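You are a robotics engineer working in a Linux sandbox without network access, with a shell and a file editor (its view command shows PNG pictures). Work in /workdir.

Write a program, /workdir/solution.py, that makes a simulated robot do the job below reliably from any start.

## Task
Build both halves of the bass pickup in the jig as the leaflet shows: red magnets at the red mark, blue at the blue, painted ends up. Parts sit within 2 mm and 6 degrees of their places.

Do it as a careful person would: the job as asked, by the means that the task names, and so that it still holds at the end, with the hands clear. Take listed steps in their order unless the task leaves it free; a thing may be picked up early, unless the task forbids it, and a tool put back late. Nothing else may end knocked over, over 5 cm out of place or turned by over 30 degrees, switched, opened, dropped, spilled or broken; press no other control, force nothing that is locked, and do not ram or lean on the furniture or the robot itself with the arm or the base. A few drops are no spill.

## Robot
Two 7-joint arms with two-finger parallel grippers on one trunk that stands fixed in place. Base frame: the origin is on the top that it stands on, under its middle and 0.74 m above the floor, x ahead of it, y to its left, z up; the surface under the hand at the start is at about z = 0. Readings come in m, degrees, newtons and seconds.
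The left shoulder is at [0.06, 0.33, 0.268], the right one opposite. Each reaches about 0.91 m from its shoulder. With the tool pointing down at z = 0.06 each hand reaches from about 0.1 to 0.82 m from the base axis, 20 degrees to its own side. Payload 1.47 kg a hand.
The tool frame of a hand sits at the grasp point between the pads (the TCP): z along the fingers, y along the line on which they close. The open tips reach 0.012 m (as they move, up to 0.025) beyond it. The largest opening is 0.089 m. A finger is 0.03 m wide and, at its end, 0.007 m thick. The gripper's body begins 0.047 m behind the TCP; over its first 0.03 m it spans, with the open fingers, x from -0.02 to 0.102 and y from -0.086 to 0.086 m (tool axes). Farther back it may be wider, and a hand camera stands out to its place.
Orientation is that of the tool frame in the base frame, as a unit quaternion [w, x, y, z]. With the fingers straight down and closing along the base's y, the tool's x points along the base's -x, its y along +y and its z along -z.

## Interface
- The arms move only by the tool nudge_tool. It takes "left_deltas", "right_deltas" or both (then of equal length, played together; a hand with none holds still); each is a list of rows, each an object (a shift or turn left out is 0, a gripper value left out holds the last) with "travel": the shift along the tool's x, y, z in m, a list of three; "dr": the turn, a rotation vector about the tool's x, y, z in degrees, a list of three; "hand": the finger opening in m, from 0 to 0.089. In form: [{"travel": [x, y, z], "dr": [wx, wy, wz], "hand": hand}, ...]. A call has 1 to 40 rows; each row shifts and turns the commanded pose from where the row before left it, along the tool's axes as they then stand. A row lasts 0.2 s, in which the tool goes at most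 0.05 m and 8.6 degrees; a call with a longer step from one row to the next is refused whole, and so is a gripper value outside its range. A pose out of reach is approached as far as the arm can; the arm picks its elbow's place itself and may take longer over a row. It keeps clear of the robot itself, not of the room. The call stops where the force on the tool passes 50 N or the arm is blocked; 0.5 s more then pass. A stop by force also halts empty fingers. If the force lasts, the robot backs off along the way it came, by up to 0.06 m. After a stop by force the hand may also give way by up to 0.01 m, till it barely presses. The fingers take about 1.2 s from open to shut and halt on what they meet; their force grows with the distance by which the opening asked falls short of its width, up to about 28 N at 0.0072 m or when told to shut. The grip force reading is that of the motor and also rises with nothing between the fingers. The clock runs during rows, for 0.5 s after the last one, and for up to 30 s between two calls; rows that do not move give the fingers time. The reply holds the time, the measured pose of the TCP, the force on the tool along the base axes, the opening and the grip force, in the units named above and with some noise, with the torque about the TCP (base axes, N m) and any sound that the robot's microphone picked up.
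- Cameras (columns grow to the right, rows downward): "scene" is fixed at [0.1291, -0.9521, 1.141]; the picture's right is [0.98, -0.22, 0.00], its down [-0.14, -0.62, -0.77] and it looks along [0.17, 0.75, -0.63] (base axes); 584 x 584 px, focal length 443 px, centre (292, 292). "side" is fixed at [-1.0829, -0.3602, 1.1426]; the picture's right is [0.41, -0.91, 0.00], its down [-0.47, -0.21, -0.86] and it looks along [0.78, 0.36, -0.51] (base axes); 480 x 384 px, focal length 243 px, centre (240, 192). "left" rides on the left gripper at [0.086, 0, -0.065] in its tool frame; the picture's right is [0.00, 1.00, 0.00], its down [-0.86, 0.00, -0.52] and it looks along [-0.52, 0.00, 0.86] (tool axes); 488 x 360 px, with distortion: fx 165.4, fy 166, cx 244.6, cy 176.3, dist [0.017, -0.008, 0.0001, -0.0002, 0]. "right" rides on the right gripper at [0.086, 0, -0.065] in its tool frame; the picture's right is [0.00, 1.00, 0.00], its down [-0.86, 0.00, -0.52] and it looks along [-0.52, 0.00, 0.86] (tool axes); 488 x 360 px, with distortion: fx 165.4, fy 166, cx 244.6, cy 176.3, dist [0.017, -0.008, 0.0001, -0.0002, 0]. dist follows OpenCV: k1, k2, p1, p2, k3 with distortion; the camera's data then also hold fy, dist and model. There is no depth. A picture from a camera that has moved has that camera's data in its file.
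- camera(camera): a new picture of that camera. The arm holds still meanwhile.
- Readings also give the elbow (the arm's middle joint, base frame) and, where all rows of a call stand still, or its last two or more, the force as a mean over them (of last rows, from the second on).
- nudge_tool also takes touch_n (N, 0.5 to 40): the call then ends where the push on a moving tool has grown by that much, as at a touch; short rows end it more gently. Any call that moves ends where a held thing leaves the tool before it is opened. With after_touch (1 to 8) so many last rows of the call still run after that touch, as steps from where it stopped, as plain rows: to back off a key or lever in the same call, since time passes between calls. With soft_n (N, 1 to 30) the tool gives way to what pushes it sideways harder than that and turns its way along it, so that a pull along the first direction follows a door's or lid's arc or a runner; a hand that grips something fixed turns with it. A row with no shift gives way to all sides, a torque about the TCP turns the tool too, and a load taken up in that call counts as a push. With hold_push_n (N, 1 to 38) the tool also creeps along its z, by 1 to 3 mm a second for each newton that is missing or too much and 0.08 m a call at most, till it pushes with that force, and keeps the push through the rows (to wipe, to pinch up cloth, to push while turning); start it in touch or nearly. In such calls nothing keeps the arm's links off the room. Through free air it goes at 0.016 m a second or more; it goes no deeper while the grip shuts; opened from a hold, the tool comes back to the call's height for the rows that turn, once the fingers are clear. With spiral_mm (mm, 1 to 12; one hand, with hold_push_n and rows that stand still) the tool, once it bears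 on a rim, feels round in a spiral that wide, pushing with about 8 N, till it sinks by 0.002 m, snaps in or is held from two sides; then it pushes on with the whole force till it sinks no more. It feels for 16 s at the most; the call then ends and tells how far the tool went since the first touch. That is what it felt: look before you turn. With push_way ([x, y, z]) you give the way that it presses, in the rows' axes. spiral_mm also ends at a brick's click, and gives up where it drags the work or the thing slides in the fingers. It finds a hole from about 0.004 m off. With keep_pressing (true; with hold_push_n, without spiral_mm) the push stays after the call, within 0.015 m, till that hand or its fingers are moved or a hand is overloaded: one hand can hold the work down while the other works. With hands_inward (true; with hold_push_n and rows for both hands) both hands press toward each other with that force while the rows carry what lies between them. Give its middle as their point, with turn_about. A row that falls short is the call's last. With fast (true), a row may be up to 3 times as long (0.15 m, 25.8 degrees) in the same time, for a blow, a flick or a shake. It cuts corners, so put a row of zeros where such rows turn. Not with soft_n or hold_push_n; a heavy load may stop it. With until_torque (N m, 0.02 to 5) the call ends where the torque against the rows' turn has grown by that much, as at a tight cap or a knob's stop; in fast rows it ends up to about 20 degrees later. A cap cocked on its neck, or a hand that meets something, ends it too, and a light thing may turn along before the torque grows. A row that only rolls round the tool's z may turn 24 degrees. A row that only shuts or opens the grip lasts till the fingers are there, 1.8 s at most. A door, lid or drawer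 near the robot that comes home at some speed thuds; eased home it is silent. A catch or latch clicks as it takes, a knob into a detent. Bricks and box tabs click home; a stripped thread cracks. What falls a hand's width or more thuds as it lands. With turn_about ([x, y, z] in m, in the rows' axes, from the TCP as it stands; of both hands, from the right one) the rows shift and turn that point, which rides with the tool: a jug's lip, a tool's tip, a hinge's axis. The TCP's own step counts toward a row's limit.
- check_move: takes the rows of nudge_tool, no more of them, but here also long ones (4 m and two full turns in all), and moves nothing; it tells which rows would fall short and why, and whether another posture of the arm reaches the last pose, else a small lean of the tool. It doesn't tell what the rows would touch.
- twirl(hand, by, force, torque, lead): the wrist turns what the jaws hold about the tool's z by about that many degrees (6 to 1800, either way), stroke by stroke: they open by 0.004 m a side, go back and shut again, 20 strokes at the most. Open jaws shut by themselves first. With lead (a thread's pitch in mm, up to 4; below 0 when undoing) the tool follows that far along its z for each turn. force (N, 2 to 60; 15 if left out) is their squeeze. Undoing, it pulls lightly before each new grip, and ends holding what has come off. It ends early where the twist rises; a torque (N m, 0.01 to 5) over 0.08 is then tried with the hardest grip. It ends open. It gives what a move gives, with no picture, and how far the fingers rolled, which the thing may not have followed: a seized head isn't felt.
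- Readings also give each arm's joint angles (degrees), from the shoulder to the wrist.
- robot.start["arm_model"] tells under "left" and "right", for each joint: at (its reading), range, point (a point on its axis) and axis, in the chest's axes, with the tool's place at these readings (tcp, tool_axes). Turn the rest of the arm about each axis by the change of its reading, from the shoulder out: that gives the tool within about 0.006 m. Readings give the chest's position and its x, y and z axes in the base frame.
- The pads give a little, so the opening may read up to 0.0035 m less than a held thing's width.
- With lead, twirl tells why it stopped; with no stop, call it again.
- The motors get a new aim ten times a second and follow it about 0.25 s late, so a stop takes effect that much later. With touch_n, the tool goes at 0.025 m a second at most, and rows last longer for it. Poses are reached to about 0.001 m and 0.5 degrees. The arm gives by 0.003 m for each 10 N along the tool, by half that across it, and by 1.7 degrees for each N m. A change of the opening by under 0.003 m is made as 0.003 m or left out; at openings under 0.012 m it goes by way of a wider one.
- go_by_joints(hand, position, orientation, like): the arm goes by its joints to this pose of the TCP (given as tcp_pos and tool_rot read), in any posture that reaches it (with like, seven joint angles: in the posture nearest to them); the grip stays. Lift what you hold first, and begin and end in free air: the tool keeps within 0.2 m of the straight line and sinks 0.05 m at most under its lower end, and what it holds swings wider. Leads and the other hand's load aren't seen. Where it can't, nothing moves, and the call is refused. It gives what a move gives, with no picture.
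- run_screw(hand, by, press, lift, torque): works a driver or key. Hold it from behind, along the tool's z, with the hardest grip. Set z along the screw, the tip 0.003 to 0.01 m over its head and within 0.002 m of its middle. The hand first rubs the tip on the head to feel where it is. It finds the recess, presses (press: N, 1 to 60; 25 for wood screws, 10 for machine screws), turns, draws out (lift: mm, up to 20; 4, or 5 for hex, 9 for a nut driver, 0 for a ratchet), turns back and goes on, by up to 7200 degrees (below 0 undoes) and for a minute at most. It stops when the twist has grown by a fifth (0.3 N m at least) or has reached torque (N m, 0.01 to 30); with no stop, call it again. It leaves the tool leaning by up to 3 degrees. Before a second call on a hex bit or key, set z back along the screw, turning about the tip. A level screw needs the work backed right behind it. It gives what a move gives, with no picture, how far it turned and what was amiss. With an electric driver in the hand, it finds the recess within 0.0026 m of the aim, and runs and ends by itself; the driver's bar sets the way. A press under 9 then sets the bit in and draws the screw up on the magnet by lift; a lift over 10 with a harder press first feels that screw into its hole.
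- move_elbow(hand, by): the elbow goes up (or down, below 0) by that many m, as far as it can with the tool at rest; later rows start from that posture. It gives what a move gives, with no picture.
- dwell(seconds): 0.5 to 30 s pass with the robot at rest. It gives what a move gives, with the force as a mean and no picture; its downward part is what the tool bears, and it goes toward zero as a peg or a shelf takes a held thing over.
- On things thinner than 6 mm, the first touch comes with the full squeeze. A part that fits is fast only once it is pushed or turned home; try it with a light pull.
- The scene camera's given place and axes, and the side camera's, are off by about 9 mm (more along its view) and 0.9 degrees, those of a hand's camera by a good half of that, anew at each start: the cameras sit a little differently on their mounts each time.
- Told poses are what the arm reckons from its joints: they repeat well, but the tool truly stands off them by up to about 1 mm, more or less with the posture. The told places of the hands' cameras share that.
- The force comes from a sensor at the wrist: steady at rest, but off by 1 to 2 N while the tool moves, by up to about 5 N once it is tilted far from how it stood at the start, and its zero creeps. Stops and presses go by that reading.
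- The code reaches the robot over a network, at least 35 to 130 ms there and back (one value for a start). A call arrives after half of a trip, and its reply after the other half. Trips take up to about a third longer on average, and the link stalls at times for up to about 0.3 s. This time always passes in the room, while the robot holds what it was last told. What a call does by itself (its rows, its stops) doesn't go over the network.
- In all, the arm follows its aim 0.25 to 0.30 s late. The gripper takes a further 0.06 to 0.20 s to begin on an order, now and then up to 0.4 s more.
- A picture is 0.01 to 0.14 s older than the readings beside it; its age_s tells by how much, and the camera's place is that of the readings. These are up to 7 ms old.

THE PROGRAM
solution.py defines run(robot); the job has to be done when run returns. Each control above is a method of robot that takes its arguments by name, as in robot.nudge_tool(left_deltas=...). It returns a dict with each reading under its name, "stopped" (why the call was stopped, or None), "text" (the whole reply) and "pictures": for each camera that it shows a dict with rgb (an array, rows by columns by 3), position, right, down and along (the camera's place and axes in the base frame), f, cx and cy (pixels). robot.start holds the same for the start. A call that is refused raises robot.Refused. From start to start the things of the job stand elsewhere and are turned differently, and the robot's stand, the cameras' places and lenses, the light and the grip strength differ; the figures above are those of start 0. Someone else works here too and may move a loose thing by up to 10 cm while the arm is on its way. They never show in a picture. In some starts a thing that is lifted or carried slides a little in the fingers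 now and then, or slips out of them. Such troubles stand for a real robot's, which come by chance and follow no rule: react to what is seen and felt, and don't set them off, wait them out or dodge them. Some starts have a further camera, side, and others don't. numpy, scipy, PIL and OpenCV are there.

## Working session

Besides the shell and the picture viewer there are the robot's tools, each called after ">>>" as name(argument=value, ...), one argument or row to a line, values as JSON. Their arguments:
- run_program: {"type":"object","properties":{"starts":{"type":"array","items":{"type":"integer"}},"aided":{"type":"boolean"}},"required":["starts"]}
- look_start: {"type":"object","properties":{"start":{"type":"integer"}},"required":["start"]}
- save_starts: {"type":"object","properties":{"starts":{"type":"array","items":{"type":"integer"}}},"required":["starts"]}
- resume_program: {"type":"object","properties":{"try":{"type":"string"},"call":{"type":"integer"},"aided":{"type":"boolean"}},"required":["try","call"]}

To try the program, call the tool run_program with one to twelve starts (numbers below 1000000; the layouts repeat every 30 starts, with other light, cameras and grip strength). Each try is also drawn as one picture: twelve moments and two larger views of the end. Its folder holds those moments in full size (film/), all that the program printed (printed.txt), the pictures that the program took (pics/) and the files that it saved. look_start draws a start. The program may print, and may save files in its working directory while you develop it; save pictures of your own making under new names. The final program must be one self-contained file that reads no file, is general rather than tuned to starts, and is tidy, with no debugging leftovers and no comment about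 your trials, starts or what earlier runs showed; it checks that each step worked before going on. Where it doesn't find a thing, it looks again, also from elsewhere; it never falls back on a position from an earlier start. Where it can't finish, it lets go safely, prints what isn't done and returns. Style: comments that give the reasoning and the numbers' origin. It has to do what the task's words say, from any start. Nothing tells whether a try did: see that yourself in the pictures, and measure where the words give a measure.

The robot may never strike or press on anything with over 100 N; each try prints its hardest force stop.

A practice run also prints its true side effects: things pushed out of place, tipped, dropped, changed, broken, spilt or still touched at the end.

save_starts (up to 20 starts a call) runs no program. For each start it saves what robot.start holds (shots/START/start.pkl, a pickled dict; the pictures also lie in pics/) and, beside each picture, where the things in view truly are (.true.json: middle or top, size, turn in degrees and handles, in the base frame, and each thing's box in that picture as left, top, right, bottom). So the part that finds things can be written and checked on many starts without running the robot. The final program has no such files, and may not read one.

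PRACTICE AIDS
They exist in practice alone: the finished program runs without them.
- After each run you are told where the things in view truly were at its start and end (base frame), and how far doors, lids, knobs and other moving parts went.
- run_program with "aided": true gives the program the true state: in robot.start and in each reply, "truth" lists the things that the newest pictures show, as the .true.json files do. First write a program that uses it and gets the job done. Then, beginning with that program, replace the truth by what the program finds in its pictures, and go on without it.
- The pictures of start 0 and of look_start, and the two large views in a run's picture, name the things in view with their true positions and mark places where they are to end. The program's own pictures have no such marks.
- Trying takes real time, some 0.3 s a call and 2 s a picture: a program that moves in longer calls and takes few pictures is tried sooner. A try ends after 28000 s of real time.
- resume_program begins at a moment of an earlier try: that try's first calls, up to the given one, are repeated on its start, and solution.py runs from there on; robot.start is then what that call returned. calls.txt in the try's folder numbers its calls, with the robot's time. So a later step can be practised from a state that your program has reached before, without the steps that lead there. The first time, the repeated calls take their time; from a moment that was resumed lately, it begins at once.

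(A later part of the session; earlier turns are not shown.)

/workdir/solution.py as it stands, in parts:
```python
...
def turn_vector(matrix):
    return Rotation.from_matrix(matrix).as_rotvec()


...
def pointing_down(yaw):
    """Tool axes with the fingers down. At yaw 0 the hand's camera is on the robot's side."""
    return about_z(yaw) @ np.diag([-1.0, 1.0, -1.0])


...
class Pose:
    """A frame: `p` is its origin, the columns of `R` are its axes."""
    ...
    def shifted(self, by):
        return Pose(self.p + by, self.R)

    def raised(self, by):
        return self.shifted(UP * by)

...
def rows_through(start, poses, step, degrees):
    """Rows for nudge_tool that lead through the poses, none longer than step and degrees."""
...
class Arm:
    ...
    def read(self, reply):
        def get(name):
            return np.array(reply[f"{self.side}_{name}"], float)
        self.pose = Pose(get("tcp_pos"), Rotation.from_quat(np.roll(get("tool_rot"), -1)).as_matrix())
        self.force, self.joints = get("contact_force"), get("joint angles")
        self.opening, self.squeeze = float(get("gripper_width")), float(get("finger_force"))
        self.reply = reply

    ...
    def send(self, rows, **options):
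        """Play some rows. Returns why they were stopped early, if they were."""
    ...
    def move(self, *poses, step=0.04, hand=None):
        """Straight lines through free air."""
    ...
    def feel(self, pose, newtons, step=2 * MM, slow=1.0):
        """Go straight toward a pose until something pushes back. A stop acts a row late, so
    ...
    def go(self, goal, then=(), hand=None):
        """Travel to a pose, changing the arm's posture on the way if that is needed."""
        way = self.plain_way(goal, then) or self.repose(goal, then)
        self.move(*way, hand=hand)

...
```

```bash
cd /workdir; cat src/f_job.py; cat src/dev3.py
```

```text
# --------------------------------------------------------------------------- the job

HOVER = 0.048       # finger tips at this height clear everything on the bench
STATIONS = {"left": (0.02, 0.155, 0.29, 0.425), "right": (-0.115, -0.25, -0.385, -0.52)}
SWEEPS = ((0.285, 0.0), (0.23, 0.04), (0.31, -0.04))    # the camera's x and a sideways shift, by turns
PATIENCE = 4       # setbacks in all


def survey_pose(arm, x, y):
    """Leaning by 15 degrees, the camera looks nearly straight down from 0.245 m and takes in
    a strip 0.3 m deep. The fingers stay above the clutter at the bench's ends."""
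    axes = pointing_down(0) @ about_y(15)
    return Pose([x - (axes @ arm.eye)[0], y, 0.16], axes)


def looking_at(point, yaw, z):
    """A pose from which the camera sees a point clear of the fingers."""
    axes = pointing_down(yaw)
    return Pose(point - axes[:, 0] * 0.03, axes).at_height(z)


class Job:
    def __init__(self, robot):
        self.arms = [Arm(robot, side) for side in ("left", "right")]
        self.bench = Bench(self.arms)
        self.busy = self.arms[0]        # the arm that is at work; the other one waits aside
        self.load = self.grip = None    # what it holds, and how
        self.sweeps = self.fumbles = 0

    # ---- taking turns

    def other(self, arm):
        return self.arms[arm is self.arms[0]]

    def park(self, arm):
        if abs(arm.aim.p[1]) < 0.6 or arm.aim.p[2] < 0.24:
            arm.go(Pose([0.2, 0.62 * arm.outward, 0.25], pointing_down(60 * arm.outward)))

    def use(self, arm):
        self.park(self.other(arm))
        self.busy = arm

    def attempt(self, arm, tool):
        """Note a pose as failed; the caller strikes it out again once it has worked."""
        self.bench.failed.append((arm, tool))

    def worked(self):
        self.bench.failed.pop()

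    # ---- looking

    def sweep(self):
        """Pictures along the whole bench, from other places each time."""
        x, shift = SWEEPS[self.sweeps % len(SWEEPS)]
        self.sweeps += 1
        views = []
        for arm, order in ((self.busy, 1), (self.other(self.busy), -1)):
            self.use(arm)
            for y in STATIONS[arm.side][::order]:
                arm.go(survey_pose(arm, x, y + shift), hand=OPEN)
                views.append(arm.look())
        return views

    def calibrate(self, arm):
        """The cameras sit up to a centimetre off their told places. Seen from three sides
        and heights, the jig's labels tell by how much."""
        self.use(arm)
        views = []
        for yaw, z in ((0, 0.08), (90 * arm.outward, 0.07), (180, 0.10)):
            poses = [looking_at(self.bench.jig.p, yaw + swing, z) for swing in (0, 30, -30)]
            arm.go(min(poses, key=lambda pose: max(strain(arm, pose), 3)), hand=OPEN)
            views.append(arm.look())
        jig = calibrate_on(views, self.bench.jig)
        if jig.match < 0.8:
            arm.mount = np.zeros(6)
            raise Setback(f"the {arm.side} camera could not be calibrated")
        self.bench.jig, arm.calibrated = jig, True

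    def find_jig(self, views):
        guesses = [guess for guess in map(jig_in, views) if guess]
        for guess in guesses + [self.bench.jig] * bool(self.bench.jig):
            close = nearest_views(views, guess.p)
            pose = best_fit(close, flat_shape("jig"), around(guess), leeway(4, 4, 2, 0, 0, 3))
            if pose.match > 0.6 or not close[0].arm.calibrated:
                self.bench.jig = (pose if close[0].arm.calibrated else guess).at_height(JIG_TOP)
                return
        raise Setback("the jig is not in sight")

    def sight_jig(self, view):
        """The jig in a close picture. What is measured against it in the same picture is
        free of the errors in the arm's readings."""
        jig = best_fit([view], flat_shape("jig"), around(self.bench.jig), leeway(3, 3, 1, 0.3, 0.3, 2))
        if jig.match < 0.6 or jig.seen < 0.2:
            raise Setback("the jig is not where it was")
        self.bench.jig = jig.levelled().at_height(JIG_TOP)
        return jig

    def sight_coil(self, view, jig, half):
        """Follow a coil within the play of its nest."""
        bench, top = self.bench, UP * TOP["coil"]
        coil = fit([view], flat_shape("coil", bench.open_holes(half)), jig @ bench.coils[half].shifted(top),
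                   leeway(0.7, 0.7, 0.2, 0, 0, 1), (2.5, 1.5, 1.5))
        if coil.match > 0.5:
            bench.coils[half] = (jig.inv() @ coil).levelled().at_height(0)

    def take_stock(self):
        """Find the jig, the stand and every part that is not in its place yet."""
        bench, views = self.bench, self.sweep()
        self.find_jig(views)
        for arm in (self.busy, self.other(self.busy)):
            if not arm.calibrated:
                self.calibrate(arm)
        self.audit()
        wanted = {slot.kind for slot in bench.slots if not slot.filled}
        found = find_holed(views) + (find_plates(views) if "plate" in wanted else [])
        bench.stand = find_stand(views) or bench.stand
        for colour in wanted & set(COLOURS):
            found += find_magnets(views, colour, bench.floor_under)
        seated = [(slot.kind, bench.jig(bench.place_of(slot).p)) for slot in bench.slots if slot.filled]
        bench.loose = [thing for thing in found if thing.kind in wanted and not any(
            kind == thing.kind and np.linalg.norm(point - thing.pose.p) < 0.006 for kind, point in seated)]

    def is_seated(self, view, jig, slot):
        """Whether a picture shows the slot's part in its place, well within 2 mm and 6 degrees."""
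        bench = self.bench
        if slot.kind in COLOURS:
            want = jig @ bench.place_of(slot)
            pose = fit([view], magnet_shape(slot.kind), want, leeway(1, 1), (2.5, 1.5, 1.5))
        else:
            want = jig @ Pose(NEST[slot.half] + UP * TOP[slot.kind])
            holes = bench.open_holes(slot.half) if slot.kind == "coil" else ()
            pose = fit([view], flat_shape(slot.kind, holes), want, leeway(1.5, 1.5, 1, 2, 2, 3))
        off = want.inv() @ pose
        good = pose.match > 0.5 and abs(off.p).max() < 1.6 * MM and off.tilt < 3 and abs(off.yaw) < 4
        if good and slot.kind == "coil":
            self.sight_coil(view, jig, slot.half)
        return good

    def audit(self):
        """Look at each half again, and reopen the slots whose part shows and is not in its place."""
        for half in COLOURS:
            slots = [slot for slot in self.bench.slots if slot.half == half and slot.filled]
            hidden = {"cover": ("plate", "coil"), "plate": ()}.get(slots[-1].kind if slots else "", ("plate",))
            doubtful = [slot for slot in slots if slot.kind not in hidden]
            poses = [looking_at(self.bench.jig(NEST[half]), self.bench.jig.yaw + yaw, 0.085) for yaw in (0, 180)]
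            choices = sorted(itertools.product(self.arms, poses),
                             key=lambda choice: strain(*choice) + 3 * (choice[0] is not self.busy))
            for arm, pose in choices[:2]:       # a doubt has to stand from a second side
                if doubtful:
                    self.use(arm)
                    arm.go(pose, hand=OPEN)
                    view = arm.look()
                    jig = self.sight_jig(view)
                    doubtful = [slot for slot in doubtful if not self.is_seated(view, jig, slot)]
            for slot in doubtful:
                print(f"{slot} is no longer in its place")
                slot.filled = False

    # ---- taking

    def sight_part(self, views, thing):
        """A loose part from close by, just before it is taken."""
        if thing.kind in COLOURS:
            loose = leeway(0, 3, 3, 8) if thing.lies else leeway(3, 3)
            pose = best_fit(views, magnet_shape(thing.kind, thing.lies), around(thing.pose), loose)
        else:
            pose = fit_flat(views, thing.kind, thing.pose)
        if pose.match < 0.5:
            raise Setback(f"a {thing.kind} part is not where it was")
        thing.pose = pose

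    def close_on(self, arm, thing, grip):
        """Slide the open fingers along the thing and shut them. Returns the grip as it came out."""
        hold = thing.pose @ grip.held.inv()
        arm.move(hold.backed((hold.inv() @ arm.aim).p[2] * -1))
        arm.feel(hold, 4, slow=0.010)
        if (hold.inv() @ arm.pose).p[2] < -3.5 * MM:
            raise Setback(f"the fingers met something on their way to a {thing.kind} part")
        held = arm.pose.inv() @ thing.pose
        arm.grip(0)
        if not -4 * MM < arm.opening - grip.width < 2 * MM:     # the pads give by up to 3.5 mm
            arm.grip(max(grip.opening, arm.opening + 6 * MM))
            raise Setback(f"the fingers did not get hold of a {thing.kind} part")
        grip = copy.copy(grip)      # shutting has centred and squared the thing between the pads
        grip.held = Pose([held.p[0], grip.held.p[1], held.p[2]], grip.held.R)
        return grip

    def take(self, plan):
        arm, thing, grip = plan.arm, plan.thing, plan.grip
        self.use(arm)
        thing.pose.R = plan.pose.R
        hold = thing.pose @ grip.held.inv()
        self.attempt(arm, hold)
        rise = max(HOVER - hold(grip.fingers)[:, 2].min(), 0.022)
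        arm.go(hold.backed(rise / -hold.R[2, 2]), then=[hold], hand=grip.opening)
        self.sight_part([arm.look()], thing)
        self.grip, self.load, self.fumbles = self.close_on(arm, thing, grip), thing, 0
        self.bench.loose.remove(thing)
        self.worked()
        # A magnet has to come straight out of its hole.
        arm.move(arm.aim.raised(0.02), step=0.01)

    def hand_over(self):
        """No single hand can stand a lying magnet up over the coil. So one hand holds it out
        aslant, and the other takes its painted end as if it stood."""
        giver, taker = self.busy, self.other(self.busy)
        giver.go(Pose([0.28, 0, 0.10], pointing_down(90 * giver.outward) @ about_y(50)))
        thing, grip = Thing(self.load.kind, giver.pose @ self.grip.held), from_above(self.load.kind, AT_EDGE)
        hold = thing.pose @ grip.held.inv()
        taker.go(hold.backed(0.10), then=[hold], hand=grip.opening)
        try:
            views = []
            for back in (0.06, 0.014):      # two pictures along the way in give the depth, too
                taker.move((thing.pose @ grip.held.inv()).backed(back), step=0.02)
                views.append(taker.look())
                pose = best_fit(views, magnet_shape(thing.kind), around(thing.pose), leeway(2, 2, 2))
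                if pose.match < 0.5:
                    raise Setback("the magnet is not where the other hand should hold it")
                thing.pose = pose
            grip = self.close_on(taker, thing, grip)
        except Setback:
            taker.move(taker.aim.backed(0.10), step=0.02)
            raise
        self.busy, self.grip, self.load = taker, grip, Thing(thing.kind, thing.pose.levelled())
        giver.grip(grip.opening)
        giver.move(giver.aim.backed(0.08), step=0.02)
        self.park(giver)

    # ---- placing

    def sight_load(self, view):
        """Where the load sits in the hand. Mostly as it was taken, but it may have slid."""
        kind, expected = self.load.kind, view.tool @ self.grip.held
        if view.arm.opening < self.grip.width - 4 * MM:
            raise Setback(f"a {kind} part has slipped out of the hand")
        firm = leeway(0.5, 0.7, 1) if kind in COLOURS else leeway(1, 1, 1, 0.3, 0.3, 1)
        pose = fit([view], loose_shape(kind), expected, firm)
        if pose.match < 0.8:
            slides = [view.tool @ self.grip.held.shifted([x * MM, 0, z * MM]) for x in (0, 4, -4) for z in (0, 3, -3)]
            slid = best_fit([view], loose_shape(kind), slides, leeway(2, 1, 2) if kind in COLOURS else leeway(3, 3, 3, 3, 8, 2))
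            pose = slid if slid.match > pose.match + 0.1 else pose
        if pose.match < 0.4:
            raise Setback(f"a {kind} part does not sit in the hand as it should")
        self.grip.held = view.tool.inv() @ pose

    def let_go(self, opening):
        arm = self.busy
        arm.grip(opening)
        self.load = None
        arm.move(arm.aim.raised(0.012), step=0.01)

    def seat(self, slot):
        """Carry the load to its slot, line it up by sight, lower it by touch and check it."""
        arm, bench, kind = self.busy, self.bench, slot.kind
        _, target = bench.easiest(arm, self.grip, self.load, bench.ways_in(self.load, slot))
        if target is None:
            raise Setback(f"the way is not free for {slot}")
        spin = round(((bench.jig @ bench.place_of(slot)).inv() @ target).yaw)
        goal, drop = target @ self.grip.held.inv(), RIM[kind] - LET_GO[kind]
        self.attempt(arm, goal)
        arm.go(goal.raised(drop + 0.007), then=[goal])
        self.worked()
        for attempt in range(3):
            view = arm.look()
            self.sight_load(view)
            view = view.past(kind, self.grip.held)
            jig = self.sight_jig(view)
            if kind in COLOURS:
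                self.sight_coil(view, jig, slot.half)
            goal = (jig @ bench.place_of(slot).spun(spin)).raised(LET_GO[kind]) @ self.grip.held.inv()
            arm.settle(goal.raised(drop + 1.5 * MM))
            arm.feel(arm.aim.raised(goal.p[2] - arm.pose.p[2] - (0 if kind in COLOURS else 1.5 * MM)), 4, step=1.5 * MM)
            if arm.pose.p[2] - goal.p[2] > min(drop / 2, 2.5 * MM) and attempt:
                arm.spiral(8, 3)
            if arm.pose.p[2] - goal.p[2] < min(drop / 2, 2.5 * MM):
                break
            arm.move(arm.aim.at_height(goal.p[2] + drop + 0.007), step=0.01)
        else:
            raise Setback(f"{slot} would not go in")
        self.let_go(self.grip.width + 0.007)
        arm.move(Pose(arm.aim.p - arm.aim.R[:, 0] * 0.02, arm.aim.R).at_height(TRAVEL_Z), hand=0.05)
        view = arm.look()
        jig = self.sight_jig(view)
        if kind in COLOURS:
            self.sight_coil(view, jig, slot.half)
        slot.filled = self.is_seated(view, jig, slot)
        if not slot.filled:
            slot.filled = True      # until the audit, which looks from two sides, says otherwise
            raise Setback(f"{slot} does not seem to sit right")

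    def put_aside(self):
        arm, bench, thing = self.busy, self.bench, self.load
        _, target = bench.easiest(arm, self.grip, thing, bench.spare_places(thing))
        if target is None:
            raise Setback("there is no spare place")
        goal = target @ self.grip.held.inv()
        self.attempt(arm, goal)
        arm.go(goal.raised(0.025), then=[goal])
        self.worked()
        self.sight_jig(arm.look().past(thing.kind, self.grip.held))
        arm.feel(goal.raised(-0.004), 3, slow=0.012)
        self.let_go(self.grip.width + 0.007)
        thing.pose, target.match = target, 1.0
        bench.loose.append(thing)

    # ---- the whole

    def advance(self, slot):
        """One move toward filling a slot."""
        if not self.load:
            plan, slot = self.bench.best_plan(slot, self.busy)
            self.take(plan)
        if slot is None or self.load.kind != slot.kind or self.fumbles > 2:
            self.put_aside()
            return
        if self.load.lies:
            self.hand_over()
        self.seat(slot)

    def recover(self):
        """After a setback: get clear, and look again at whatever may have changed."""
        for arm in self.arms:
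            if arm.aim.p[2] < TRAVEL_Z:
                arm.move(arm.aim.backed(0.02), arm.aim.backed(0.02).at_height(0.11), step=0.02)
        arm = self.busy
        if self.load:
            arm.send([{}] * 3)      # time for empty fingers to shut
            if arm.opening < self.grip.width - 4 * MM:
                self.load = None
        if not self.load:
            self.take_stock()
            return
        self.fumbles += 1
        self.use(arm)
        views = []
        for shift in (0.06, -0.06):
            y = self.bench.jig.p[1] + shift
            arm.go(survey_pose(arm, SWEEPS[self.fumbles % len(SWEEPS)][0], y))
            views.append(arm.look())
        self.find_jig(views)

    def build(self):
        for _ in range(PATIENCE):
            try:
                self.recover()
                while not all(slot.filled for slot in self.bench.slots):
                    self.advance(next(slot for slot in self.bench.slots if not slot.filled))
                self.audit()
                if all(slot.filled for slot in self.bench.slots):
                    return
            except Setback as setback:
                print(f"{setback}; looking again")

    def finish(self):
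        """Leave nothing in the hands, and the hands clear of the work."""
        for step in ([self.put_aside] if self.load else []) + [lambda: self.park(self.busy)]:
            try:
                step()
            except Setback as setback:
                print(setback)


def run(robot):
    job = Job(robot)
    job.build()
    job.finish()
    missing = [str(slot) for slot in job.bench.slots if not slot.filled]
    print("Not done: " + "; ".join(missing) if missing else "Both halves are built.")


# ---- development wrapper
import pickle, time, sys, traceback
LOG=[]; _T0=time.time(); _F=open('dbg.txt','w')
def dbg(*a): print(*a,file=_F,flush=True)
def mm(v): return np.round(np.asarray(v)*1000,1).tolist()
def ps(P): return '%s yaw %.1f tilt %.1f'%(mm(P.p),P.yaw,P.tilt)+(' m %.2f s %.2f'%(P.match,getattr(P,'seen',-1)) if hasattr(P,'match') else '')
_NAMES={'plate':'plate','coil':'wound','cover':'cover','red':'north','blue':'south','jig':'jig'}
_S={'truth':None,'job':None}
def tr(kind,pose):
    T=[t for t in _S['truth'] or [] if _NAMES[kind] in t['name']]
    if not T: return ''
    c=pose([0,0,-SIZE[kind][2]/2]); t=min(T,key=lambda t:np.linalg.norm(t['centre']-c))
    return 'TRUE d %s yaw %s tilt %s'%(mm(c-t['centre']),t['yaw'],t['tilt'])
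def _look(self):
    o=self.robot.camera(camera=self.side); v=View(o['pictures'][self.side],self); _S['truth']=o.get('truth')
    j=_S['job']; tag=sys._getframe(1).f_code.co_name
    rep={k:x for k,x in self.reply.items() if k not in('pictures','truth','arm_model')}
    st=dict(mount=self.mount.copy(),eye=self.eye,jig=j.bench.jig and (j.bench.jig.p,j.bench.jig.R),load=j.load and (j.load.kind,j.grip.held.p,j.grip.held.R),
            coils={k:(c.p,c.R) for k,c in j.bench.coils.items()},filled=[s.filled for s in j.bench.slots])
    o=dict(o); o['state']=st; LOG.append((tag,self.side,rep,o)); dbg('  look #%d %s t %.0f'%(len(LOG)-1,tag,self.reply['clock'])); return v
Arm.look=_look
def _wrap(cls,name,after):
    f=getattr(cls,name)
    def g(self,*a,**k):
        try: r=f(self,*a,**k)
        except Setback as e:
            if cls is Job: dbg('  !!',name,e)
            raise
        after(self,r,*a,**k); return r
    setattr(cls,name,g)
def _rel(s): return 'p %s f %s w %.1f'%(mm(s.pose.p),s.force.tolist(),s.opening*1000)
_wrap(Arm,'settle',lambda s,r,goal:dbg('    settle miss',mm((goal.inv()@s.pose).p),'%.2f'%(goal.inv()@s.pose).yaw))
_wrap(Arm,'feel',lambda s,r,pose,*a,**k:dbg('    feel',r,'short',mm((pose.inv()@s.pose).p),_rel(s)))
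_wrap(Arm,'spiral',lambda s,r,*a:dbg('    SPIRAL',s.reply['stopped'],_rel(s),[l for l in s.reply['text'].split('\n') if 'went' in l]))
_wrap(Arm,'grip',lambda s,r,*a:dbg('    grip',_rel(s),s.squeeze))
_wrap(Arm,'repose',lambda s,r,*a:dbg('    REPOSE',s.side))
_wrap(Job,'sight_jig',lambda s,r,v:dbg('    jig',ps(r)))
_wrap(Job,'sight_coil',lambda s,r,v,j,h:dbg('    coil',h,mm(s.bench.coils[h].p-NEST[h]),'%.2f'%s.bench.coils[h].yaw,'m %.2f s %.2f'%(_S['fit'].match,_S['fit'].seen)))
_wrap(Job,'sight_part',lambda s,r,v,t:dbg('    part',ps(t.pose),tr(t.kind,t.pose)))
_wrap(Job,'sight_load',lambda s,r,v:dbg('    load',ps(s.grip.held),'m %.2f'%_S['fit'].match,tr(s.load.kind,v.tool@s.grip.held)))
_wrap(Job,'close_on',lambda s,r,a,t,g:dbg('    held',ps(r.held)))
_wrap(Job,'calibrate',lambda s,r,a:dbg('  cal',a.side,mm(a.mount[:3]),np.degrees(a.mount[3:]).round(2),ps(s.bench.jig)))
_wrap(Job,'take_stock',lambda s,r:[dbg('  loose',t.kind,ps(t.pose)) for t in s.bench.loose])
_wrap(Job,'is_seated',lambda s,r,v,j,sl:dbg('    seated',sl,r,'off',ps((j@s.bench.place_of(sl)).inv()@_S['seat']),'m %.2f s %.2f'%(_S['seat'].match,_S['seat'].seen),tr(sl.kind,_S['seat'])))
_wrap(Bench,'best_plan',lambda s,r,sl,b:dbg('PLAN',sl,'ASIDE' if r[1] is None else '',r[0].arm.side,r[0].thing.kind,'cost %.1f drawback %.1f'%(r[0].cost,r[0].grip.drawback),ps(r[0].pose),'real %.0f'%(time.time()-_T0)))
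for _n in('hand_over','seat','put_aside','take','audit','recover'): _wrap(Job,_n,lambda s,r,*a,_n=_n:dbg('  done',_n))
_fit=fit
def fit(*a,**k):
    r=_fit(*a,**k); _S['fit']=r
    if sys._getframe(1).f_code.co_name=='is_seated': _S['seat']=r
    return r
_init=Job.__init__
def _i(s,r): _init(s,r); _S['job']=s
Job.__init__=_i
_run=run
def run(robot):
    try: _run(robot)
    except Exception: dbg(traceback.format_exc()); print(traceback.format_exc())
    pickle.dump(LOG,open('log.pkl','wb')); dbg('END real %.0f'%(time.time()-_T0))
```

```bash
cd /workdir; cat vt2.py lib0.py; ls runs | tail -30; cat runs/016_start19/dbg.txt | cut -c1-200 | head -170
```

```text
from vt import *
import sys,time
G=load(['a_head','b_arm','c_view','d_find','e_plan','f_job']); globals().update(G)
def ps(P): return '%s yaw %.1f tilt %.1f'%((P.p*1000).round(1).tolist(),P.yaw,P.tilt)+(' m %.2f s %.2f'%(P.match,getattr(P,'seen',-1)) if hasattr(P,'match') else '')
def logviews(run):
    out=[]
    for i,(tag,side,rep,o) in enumerate(pickle.load(open(f'runs/{run}/log.pkl','rb'))):
        a=FA(side); st=o['state']; a.mount=st['mount']; a.eye=st['eye']; Arm.read(a,rep)
        v=View(o['pictures'][side],a); v.tag=tag; v.truth=o.get('truth'); v.st=st; v.i=i; v.run=run
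        v.jig=st['jig'] and Pose(*st['jig']); v.kind=st['load'] and st['load'][0]; v.held=st['load'] and Pose(*st['load'][1:])
        v.coils={k:Pose(*c) for k,c in st['coils'].items()}
        out.append(v)
    return out
def crop(v,point,r=30,k=6,items=(),gain=1):
    u=v.project(np.array(point)).round().astype(int); u=np.clip(u,r,[488-r,360-r])
    im=draw(v,items,k,(u[0]-r,u[1]-r,u[0]+r,u[1]+r),gain)
    cv2.putText(im,'%s#%d'%(v.run[3:],v.i),(3,14),0,.45,(0,255,255),1); return im
import pickle, json, glob, numpy as np, cv2
def things(s):
    out={}
    for f in glob.glob(f'shots/{s}/pics/*.true.json'):
        for t in json.load(open(f))['things']:
            out[(t['name'],tuple(t['centre']))]=t
    return list(out.values())
def sheet(ims,n):
    ims=list(ims)
    while len(ims)%n: ims.append(np.zeros_like(ims[0]))
    return np.vstack([np.hstack(ims[i:i+n]) for i in range(0,len(ims),n)])
def up(a,k): return cv2.resize(a,None,fx=k,fy=k,interpolation=cv2.INTER_CUBIC)
004_start1
005_start1
006_start1
007_start1
008_start1
009_start1
010_start1
011_start12
011_start16
011_start19
011_start2
011_start20
011_start21
012_start1
013_start1
013_start13
013_start19
014_start13
015_start0
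015_start10
015_start11
015_start15
015_start19
015_start20
015_start23
015_start28
015_start5
016_start10
016_start19
016_start21
  look #0 sweep t 7
  look #1 sweep t 8
  look #2 sweep t 11
  look #3 sweep t 13
  look #4 sweep t 26
  look #5 sweep t 28
  look #6 sweep t 29
  look #7 sweep t 31
    REPOSE right
  look #8 calibrate t 42
  look #9 calibrate t 46
  look #10 calibrate t 50
  cal right [7.4, -1.2, 6.1] [ 0.36 -0.33 -0.33] [273.8, -42.7, 18.0] yaw 93.0 tilt 0.0 m 0.96 s 1.00
  look #11 calibrate t 61
  look #12 calibrate t 65
  look #13 calibrate t 70
  cal left [-5.8, 0.6, 8.8] [-0.92  0.12  0.14] [273.4, -41.9, 18.0] yaw 92.6 tilt 0.0 m 1.00 s 1.00
  done audit
  loose cover [386.4, 139.0, 21.9] yaw 84.1 tilt 0.0 m 1.00 s 0.97
  loose cover [392.9, 271.2, 21.1] yaw 7.0 tilt 16.4 m 1.00 s 0.95
  loose coil [329.3, 107.3, 23.7] yaw 61.1 tilt 0.0 m 0.99 s 1.00
  loose coil [315.1, 287.0, 21.8] yaw 81.9 tilt 12.0 m 0.95 s 1.00
  loose plate [258.5, 229.8, 17.9] yaw 92.8 tilt 0.0 m 1.00 s 1.00
  loose plate [258.4, 139.6, 17.4] yaw 87.7 tilt 0.0 m 1.00 s 1.00
  loose blue [333.4, -235.4, 32.0] yaw 0.0 tilt 0.0 m 0.82 s -1.00
  loose blue [360.6, -236.5, 20.0] yaw 0.0 tilt 0.0 m 0.81 s -1.00
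  loose blue [281.6, -298.7, 32.0] yaw -0.0 tilt 0.0 m 0.73 s -1.00
  loose blue [281.6, -266.9, 32.0] yaw -0.0 tilt 0.0 m 0.68 s -1.00
  loose red [281.8, -235.3, 32.0] yaw -0.0 tilt 0.0 m 0.83 s -1.00
  loose red [333.2, -298.7, 32.0] yaw 0.0 tilt 0.0 m 0.78 s -1.00
  loose red [281.8, -203.5, 32.0] yaw -0.0 tilt 0.0 m 0.71 s -1.00
  loose red [333.2, -267.2, 32.0] yaw 0.0 tilt 0.0 m 0.71 s -1.00
  done recover
PLAN a plate at the red mark  left plate cost 0.6 drawback 0.0 [258.4, 139.6, 17.4] yaw -92.3 tilt 0.0 real 163
  look #14 take t 82
    part [258.6, 140.5, 18.2] yaw -92.2 tilt 0.0 m 0.98 s 1.00 TRUE d [-0.4, 0.5, 0.2] yaw -92.0 tilt 0
    feel False short [0.7, 0.2, 0.6] p [258.8, 141.2, 38.8] f [-0.2, 0.3, 0.1] w 37.9
    grip p [258.6, 141.3, 38.8] f [-0.9, 0.1, 0.5] w 26.0 25.9
    held [-0.7, 0.0, 20.5] yaw 180.0 tilt 0.0
  done take
  look #15 seat t 91
    load [-1.7, -0.1, 21.3] yaw -179.6 tilt 0.1 m 0.98 TRUE d [-0.8, -0.7, -0.1] yaw -87.0 tilt 0
    jig [273.4, -41.5, 17.9] yaw 92.6 tilt 0.1 m 1.00 s 0.75
    settle miss [-0.9, -0.4, -0.6] 0.16
    feel True short [0.1, 1.1, -2.2] p [253.1, -81.9, 43.4] f [0.2, 0.2, 0.3] w 26.0
    grip p [252.4, -81.6, 43.4] f [0.2, 0.4, -0.3] w 32.9 0.1
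  look #16 seat t 102
    jig [273.3, -41.6, 18.0] yaw 92.6 tilt 0.1 m 1.00 s 0.85
    seated a plate at the red mark True off [-0.1, 0.1, -0.6] yaw 0.1 tilt 0.9 m 1.00 s 1.00 TRUE d [-1.0, 0.3, -0.5] yaw -87.0 tilt 0
  done seat
PLAN a plate at the blue mark  left plate cost 0.3 drawback 0.0 [258.5, 229.8, 17.9] yaw -87.2 tilt 0.0 real 253
  look #17 take t 105
    part [258.2, 230.3, 18.0] yaw -87.2 tilt 0.0 m 1.00 s 1.00 TRUE d [-0.8, 0.3, 0.0] yaw -87.0 tilt 0
    feel False short [0.4, -0.0, 0.2] p [258.2, 230.7, 38.9] f [-0.2, 0.5, 0.0] w 37.9
    grip p [258.5, 230.6, 39.0] f [1.4, 0.4, 0.1] w 26.0 25.5
    held [-0.3, 0.0, 20.9] yaw 180.0 tilt 0.0
  done take
  look #18 seat t 114
    load [-0.4, -0.1, 21.0] yaw -179.5 tilt 0.3 m 0.98 TRUE d [-0.7, 0.2, -0.3] yaw -87.0 tilt 0
    jig [272.9, -41.2, 18.1] yaw 92.6 tilt 0.0 m 1.00 s 0.25
    settle miss [0.1, 0.1, 0.0] 0.10
    feel True short [-0.1, 0.4, -1.3] p [293.3, 0.0, 43.2] f [-0.1, 0.3, 0.5] w 26.0
    grip p [293.3, 0.0, 43.2] f [0.0, 0.2, 0.3] w 32.9 0.1
  look #19 seat t 122
    jig [273.2, -41.6, 18.1] yaw 92.5 tilt 0.0 m 1.00 s 0.79
    seated a plate at the blue mark True off [-0.1, -0.4, -0.5] yaw -0.2 tilt 1.0 m 1.00 s 1.00 TRUE d [-0.2, 0.2, -0.4] yaw -87.0 tilt 0
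  done seat
PLAN a coil at the red mark  left coil cost 0.1 drawback 0.0 [329.3, 107.3, 23.7] yaw -118.9 tilt 0.0 real 319
  look #20 take t 125
    part [328.8, 108.1, 23.8] yaw -118.8 tilt 0.0 m 1.00 s 1.00 TRUE d [-1.2, 0.1, -0.2] yaw -118.0 tilt 0
    feel False short [0.1, -0.6, 0.2] p [328.3, 108.5, 38.7] f [0.2, 0.3, 0.0] w 37.9
    grip p [328.3, 108.5, 38.7] f [0.1, 0.3, 0.3] w 26.0 26.1
    held [-0.1, 0.0, 14.9] yaw 180.0 tilt 0.0
  done take
  look #21 seat t 134
    load [0.2, -0.0, 14.7] yaw -179.7 tilt 0.1 m 0.94 TRUE d [-0.8, -0.1, 0.3] yaw -87.0 tilt 0
    jig [273.5, -41.7, 17.9] yaw 92.6 tilt 0.1 m 1.00 s 0.78
    settle miss [0.0, -0.1, 0.4] -0.12
    feel False short [-0.2, 0.7, -1.1] p [253.8, -83.2, 50.5] f [0.7, 0.5, 1.3] w 26.0
    grip p [253.3, -83.1, 49.3] f [0.5, 0.8, -0.2] w 32.9 0.1
  look #22 seat t 140
    jig [273.6, -41.7, 18.0] yaw 92.6 tilt 0.1 m 1.00 s 0.85
    coil red [-0.5, -0.4, 0.0] 0.18 m 0.99 s 1.00
    seated a coil at the red mark True off [0.2, 0.0, 0.3] yaw 0.1 tilt 1.1 m 0.98 s 1.00 TRUE d [-0.2, 0.2, 0.4] yaw -87.0 tilt 0
  done seat
PLAN a coil at the blue mark  left coil cost 0.2 drawback 0.0 [315.1, 287.0, 21.8] yaw -98.1 tilt 12.0 real 383
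  look #23 take t 144
    part [314.3, 287.6, 21.9] yaw -98.9 tilt 11.7 m 1.00 s 1.00 TRUE d [-0.6, -0.0, 0.0] yaw 81.0 tilt 12
    feel False short [0.1, -0.7, -0.2] p [313.4, 290.9, 36.8] f [-0.1, 0.6, -0.1] w 37.6
    grip p [313.4, 290.8, 36.8] f [-0.1, 0.5, 0.0] w 26.0 26.3
    held [-0.1, 0.0, 15.3] yaw 180.0 tilt 0.0
  done take
  look #24 seat t 154
    load [0.2, -0.1, 15.3] yaw -179.5 tilt 0.2 m 0.94 TRUE d [-0.6, 0.5, -0.1] yaw 93.0 tilt 1
    jig [272.9, -41.5, 18.1] yaw 92.6 tilt 0.1 m 1.00 s 0.36
    settle miss [0.0, -1.2, -0.4] 0.05
    feel True short [0.3, 0.8, -3.6] p [293.0, -0.9, 52.7] f [1.5, 0.7, -0.8] w 26.0
    grip p [292.4, -0.7, 52.9] f [0.2, 0.4, 0.0] w 32.9 0.0
  look #25 seat t 163
    jig [272.8, -41.2, 18.0] yaw 92.5 tilt 0.1 m 1.00 s 0.81
    coil blue [-0.5, 0.1, 0.0] 0.22 m 0.95 s 1.00
    seated a coil at the blue mark True off [-0.0, 0.0, -0.0] yaw 0.0 tilt 0.3 m 0.95 s 1.00 TRUE d [-1.0, 0.3, -0.1] yaw 93.0 tilt 0
  done seat
PLAN a red magnet at the red mark  left red cost 0.7 drawback 0.0 [281.8, -235.3, 32.0] yaw -30.0 tilt 0.0 real 460
  look #26 take t 173
    part [283.5, -233.9, 32.0] yaw -30.0 tilt 0.0 m 0.92 s 1.00 TRUE d [-0.5, 0.1, -0.0] yaw -90.0 tilt 0
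    feel False short [-0.7, 0.5, -0.4] p [293.4, -239.0, 48.5] f [0.0, 0.0, 0.2] w 17.5
    grip p [293.5, -239.0, 48.4] f [0.0, 0.1, 0.2] w 7.9 25.7
    held [11.2, 0.0, 16.5] yaw 180.0 tilt 0.0
  done take
  look #27 seat t 189
    load [9.5, 0.7, 18.1] yaw 180.0 tilt 0.0 m 0.47 TRUE d [0.1, -1.7, -1.9] yaw -148.0 tilt 0
    jig [273.6, -41.8, 18.1] yaw 92.5 tilt 0.1 m 0.87 s 0.76
    coil red [-0.5, -0.3, 0.0] 0.22 m 0.97 s 0.86
    settle miss [-0.2, -0.2, 0.3] 0.01
    feel True short [-0.4, 0.4, -4.1] p [254.4, -110.8, 72.0] f [0.1, 0.0, 0.9] w 7.9
  look #28 seat t 196
    load [9.5, 0.8, 18.1] yaw 180.0 tilt 0.0 m 0.90 TRUE d [0.7, -1.2, -1.8] yaw -148.0 tilt 0
    jig [273.7, -42.2, 18.3] yaw 92.5 tilt 0.1 m 0.86 s 0.78
    coil red [-0.6, -0.4, 0.0] 0.22 m 0.99 s 0.85
    settle miss [0.0, 0.1, 0.1] -0.01
    feel True short [-0.2, 0.2, -3.2] p [254.4, -111.0, 71.9] f [0.5, -0.3, 0.7] w 7.9
    SPIRAL None p [253.4, -110.5, 61.5] f [2.1, -8.2, 8.6] w 7.9 ['the left tool went since the first touch: [-0.0014, 0.0018, 0.0007]']
    grip p [253.8, -110.4, 61.9] f [-0.1, 0.6, 1.4] w 14.9 0.2
  look #29 seat t 222
    jig [273.5, -41.8, 18.2] yaw 92.5 tilt 0.1 m 0.92 s 0.69
    coil red [0.2, 0.3, 0.0] 0.15 m 0.88 s 1.00
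    seated a red magnet at the red mark True off [0.0, -0.0, -0.0] yaw 0.0 tilt 0.0 m 1.00 s 1.00 TRUE d [-0.2, 0.6, 0.3] yaw -144.0 tilt 0
  done seat
PLAN a red magnet at the red mark  left red cost 0.9 drawback 0.0 [281.8, -203.5, 32.0] yaw -90.0 tilt 0.0 real 646
  look #30 take t 224
    part [283.3, -201.5, 32.0] yaw -90.0 tilt 0.0 m 1.00 s 1.00 TRUE d [-0.7, 0.5, -0.0] yaw -90.0 tilt 0
    feel True short [7.1, 0.0, 4.3] p [283.3, -204.9, 43.8] f [0.1, 0.4, 0.7] w 17.5
    grip p [283.3, -204.9, 43.7] f [0.2, 0.4, 0.4] w 7.9 26.1
    held [3.2, 0.0, 11.9] yaw 180.0 tilt 0.0
  done take
  look #31 seat t 232
    load [3.2, 1.0, 11.8] yaw 180.0 tilt 0.0 m 0.00 TRUE d [0.1, 1.1, -0.1] yaw -88.0 tilt 0
    jig [274.1, -40.5, 22.1] yaw 92.2 tilt 0.4 m 0.80 s 0.89
    coil red [1.2, 1.2, 0.0] 0.19 m 0.90 s 0.56
    settle miss [0.6, 0.3, 0.0] -0.37
    feel True short [6.1, -2.3, -4.7] p [252.3, -89.3, 67.8] f [0.1, -0.1, 1.0] w 7.9
    grip p [252.3, -89.3, 67.7] f [0.2, 0.0, 0.3] w 14.9 0.1
  look #32 seat t 243
    jig [273.7, -42.1, 18.2] yaw 92.5 tilt 0.2 m 0.86 s 0.80
    coil red [0.4, 0.4, 0.0] 0.28 m 0.85 s 1.00
    seated a red magnet at the red mark False off [0.0, 0.0, 0.0] yaw 0.0 tilt 0.0 m 0.00 s 1.00 TRUE d [-1.7, 4.4, -10.7] yaw -75.0 tilt 54
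  !! seat a red magnet at the red mark does not seem to sit right
  look #33 sweep t 251
  look #34 sweep t 253
  look #35 sweep t 255
  look #36 sweep t 256
  look #37 sweep t 263
  look #38 sweep t 265
  look #39 sweep t 267
  look #40 sweep t 269
  look #41 audit t 277
    jig [273.0, -43.3, 17.9] yaw 92.8 tilt 0.2 m 0.99 s 1.00
    coil red [0.8, 0.5, 0.0] 0.01 m 0.84 s 1.00
    seated a coil at the red mark True off [-0.3, 0.1, 0.7] yaw -0.2 tilt 1.2 m 0.86 s 1.00 TRUE d [-1.5, -1.0, 0.8] yaw -87.0 tilt 0
    seated a red magnet at the red mark True off [0.2, -0.1, 0.0] yaw 0.0 tilt 0.0 m 0.77 s 1.00 TRUE d [-1.5, -0.3, 0.1] yaw -144.0 tilt 1
    seated a red magnet at the red mark False off [-0.1, -0.8, 0.0] yaw -0.0 tilt 0.0 m 0.23 s 1.00 TRUE d [-1.4, 11.4, 0.1] yaw -144.0 tilt 1
  look #42 audit t 284
    jig [274.2, -42.6, 19.0] yaw 92.7 tilt 0.2 m 1.00 s 0.80
    seated a red magnet at the red mark False off [0.0, 0.0, 0.0] yaw 0.0 tilt 0.0 m 0.00 s 1.00 TRUE d [-1.1, 4.1, -10.2] yaw -75.0 tilt 54
  look #43 audit t 290
    jig [272.4, -43.3, 18.6] yaw 92.7 tilt 0.3 m 1.00 s 0.80
    coil blue [-0.2, 0.2, 0.0] 0.06 m 0.90 s 1.00
    seated a coil at the blue mark True off [-0.3, 0.1, 0.5] yaw -0.2 tilt 1.7 m 0.90 s 1.00 TRUE d [-1.7, -2.0, 0.9] yaw 93.0 tilt 0
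  done audit
```

View /workdir/start0/pics/000_scene.png

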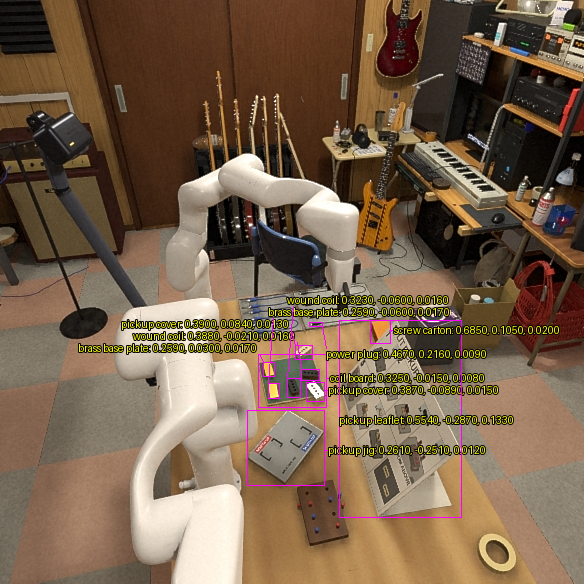

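```bash
cd /workdir; cat > ex8.py <<'EOF'

def run(robot):
    f=open('dbg.txt','w')
    def dbg(*a): print(*a,file=f,flush=True)
    arm=Arm(robot,'left')
    def err(): return np.round((arm.pose.p-arm.aim.p)*1000,2).tolist(), np.round(np.degrees(turn_vector(arm.pose.R@arm.aim.R.T)),2).tolist()
    P=Pose([0.26,-0.10,0.12],pointing_down(30))
    arm.go(P); dbg('arrive',err(),arm.joints)
    for i in range(4):
        arm.read(robot.dwell(seconds=0.5*2**i)); dbg('dwell',err())
    for ax in range(3):
        for sgn,n in ((1,6),(-1,9)):
            for i in range(n):
                arm.move(arm.aim.shifted(np.eye(3)[ax]*sgn*0.0004)); dbg('ax',ax,sgn,np.round((arm.aim.p-P.p)*1000,1),'at',np.round((arm.pose.p-P.p)*1000,2),err()[1])
        arm.move(P)
    for d in ((1,0),(0,1),(-1,0),(0,-1)):
        arm.move(P.shifted([d[0]*.006,d[1]*.006,0]),P); dbg('from',d,err())
        for i in range(4):
            arm.move(arm.aim.raised(-0.004)); dbg('   down',err())
        arm.move(P); dbg('   up',err())
    for d in ((1,0),(0,1),(-1,0)):
        arm.move(P.shifted([d[0]*.006,d[1]*.006,0]),P)
        pts=[P.shifted(np.array([1,1,1])*0.0012*(-0.7)**k*[1,(-1)**(k//2),1]) for k in range(7)]+[P]
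        rows=[]; a=arm.aim
        for q in pts: rows+=rows_through(a,[q],0.04,8); a=q
        arm.send(rows); arm.aim=P; dbg('dither',d,err())
        arm.feel(P.raised(-0.008),4,step=0.0015); dbg('   feel',err())
        arm.move(P)
EOF
cat src/{a_head,b_arm,c_view}.py ex8.py > solution.py
```

```text
(no output)
```

>>> run_program(
  starts=[0,19],
)

```text
start 0: the program ran to its end; ended at 93 s after 90 calls; force stops 0; side effects: none; picture: runs/017_start0/film.png
truly, at the start (base frame, m): pickup jig middle [0.261, -0.251, 0.012], turned 42.0 degrees; brass base plate middle [0.259, 0.03, 0.017], turned -87.0 degrees; wound coil middle [0.388, -0.021, 0.016], turned 162.0 degrees; pickup cover middle [0.39, 0.084, 0.013], turned 39.0 degrees; north pole magnet middle [0.256, -0.427, 0.01], turned 155.0 degrees; north pole magnet middle [0.365, -0.449, 0.01], turned -121.0 degrees; brass base plate middle [0.259, -0.06, 0.017], turned -92.0 degrees; wound coil middle [0.323, -0.06, 0.016], turned -85.0 degrees; pickup cover middle [0.387, -0.089, 0.015], turned 108.0 degrees; south pole magnet middle [0.365, -0.423, 0.01], turned -149.0 degrees; south pole magnet middle [0.336, -0.434, 0.022], turned -90.0 degrees; coil board middle [0.325, -0.015, 0.008], turned -90.0 degrees; blue tour t-shirt middle [0.341, -0.787, 0.046], its own corners (two of the hem, then the upper outer ends) [[0.383, -0.688, 0.002], [0.365, -0.72, 0.002], [0.301, -0.69, 0.031], [0.315, -0.691, 0.004]], the middle of its top edge [0.32, -0.845, 0.079], 12% lying open; pickup leaflet middle [0.554, -0.287, 0.133], turned -94.0 degrees; power plug middle [0.467, 0.216, 0.009], turned -90.0 degrees; screw carton middle [0.685, 0.105, 0.02], turned -96.0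 degrees
truly, at the end (base frame, m): pickup jig middle [0.261, -0.251, 0.012], turned 42.0 degrees; brass base plate middle [0.259, 0.03, 0.017], turned -87.0 degrees; wound coil middle [0.388, -0.021, 0.016], turned 162.0 degrees; pickup cover middle [0.39, 0.084, 0.013], turned 39.0 degrees; north pole magnet middle [0.256, -0.427, 0.01], turned 155.0 degrees; north pole magnet middle [0.365, -0.449, 0.01], turned -121.0 degrees; brass base plate middle [0.259, -0.06, 0.017], turned -92.0 degrees; wound coil middle [0.323, -0.06, 0.016], turned -85.0 degrees; pickup cover middle [0.387, -0.089, 0.015], turned 108.0 degrees; south pole magnet middle [0.365, -0.423, 0.01], turned -149.0 degrees; south pole magnet middle [0.336, -0.434, 0.022], turned -90.0 degrees; coil board middle [0.325, -0.015, 0.008], turned -90.0 degrees; patch plug middle [0.248, 0.216, 0.011], turned -90.0 degrees; pickup leaflet middle [0.554, -0.287, 0.133], turned -94.0 degrees; patch lead middle [0.347, 0.236, 0.007]; blue tour t-shirt middle [0.341, -0.787, 0.046], its own corners (two of the hem, then the upper outer ends) [[0.383, -0.688, 0.002], [0.365, -0.72, 0.002], [0.301, -0.69, 0.031], [0.315, -0.691, 0.004]], the middle of its top edge [0.32, -0.845, 0.079], 12% lying open

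start 19: the program ran to its end; ended at 95 s after 90 calls; force stops 0; side effects: none; picture: runs/017_start19/film.png
truly, at the start (base frame, m): pickup jig middle [0.274, -0.042, 0.012], turned 93.0 degrees; brass base plate middle [0.259, 0.23, 0.017], turned -87.0 degrees; wound coil middle [0.316, 0.286, 0.014], turned 82.0 degrees; pickup cover middle [0.393, 0.27, 0.014], turned 7.0 degrees; north pole magnet middle [0.284, -0.202, 0.022], turned -90.0 degrees; north pole magnet middle [0.284, -0.234, 0.022], turned -90.0 degrees; north pole magnet middle [0.336, -0.266, 0.022], turned -90.0 degrees; north pole magnet middle [0.336, -0.298, 0.022], turned -90.0 degrees; brass base plate middle [0.259, 0.14, 0.017], turned -92.0 degrees; wound coil middle [0.33, 0.108, 0.016], turned -119.0 degrees; pickup cover middle [0.387, 0.14, 0.015], turned -96.0 degrees; south pole magnet middle [0.363, -0.235, 0.01], turned 16.0 degrees; south pole magnet middle [0.336, -0.234, 0.022], turned -90.0 degrees; south pole magnet middle [0.284, -0.266, 0.022], turned -90.0 degrees; south pole magnet middle [0.284, -0.298, 0.022], turned -90.0 degrees; pickup leaflet middle [0.539, 0.01, 0.133], turned -88.0 degrees
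truly, at the end (base frame, m): pickup jig middle [0.274, -0.042, 0.012], turned 93.0 degrees; brass base plate middle [0.259, 0.23, 0.017], turned -87.0 degrees; wound coil middle [0.316, 0.286, 0.014], turned 82.0 degrees; pickup cover middle [0.393, 0.27, 0.014], turned 7.0 degrees; north pole magnet middle [0.284, -0.202, 0.022], turned -90.0 degrees; north pole magnet middle [0.284, -0.234, 0.022], turned -90.0 degrees; north pole magnet middle [0.336, -0.266, 0.022], turned -90.0 degrees; north pole magnet middle [0.336, -0.298, 0.022], turned -90.0 degrees; brass base plate middle [0.259, 0.14, 0.017], turned -92.0 degrees; wound coil middle [0.33, 0.108, 0.016], turned -119.0 degrees; pickup cover middle [0.387, 0.14, 0.015], turned -96.0 degrees; south pole magnet middle [0.363, -0.235, 0.01], turned 16.0 degrees; south pole magnet middle [0.336, -0.234, 0.022], turned -90.0 degrees; south pole magnet middle [0.284, -0.266, 0.022], turned -90.0 degrees; south pole magnet middle [0.284, -0.298, 0.022], turned -90.0 degrees; magnet stand middle [0.31, -0.25, 0.009], turned -90.0 degrees
```

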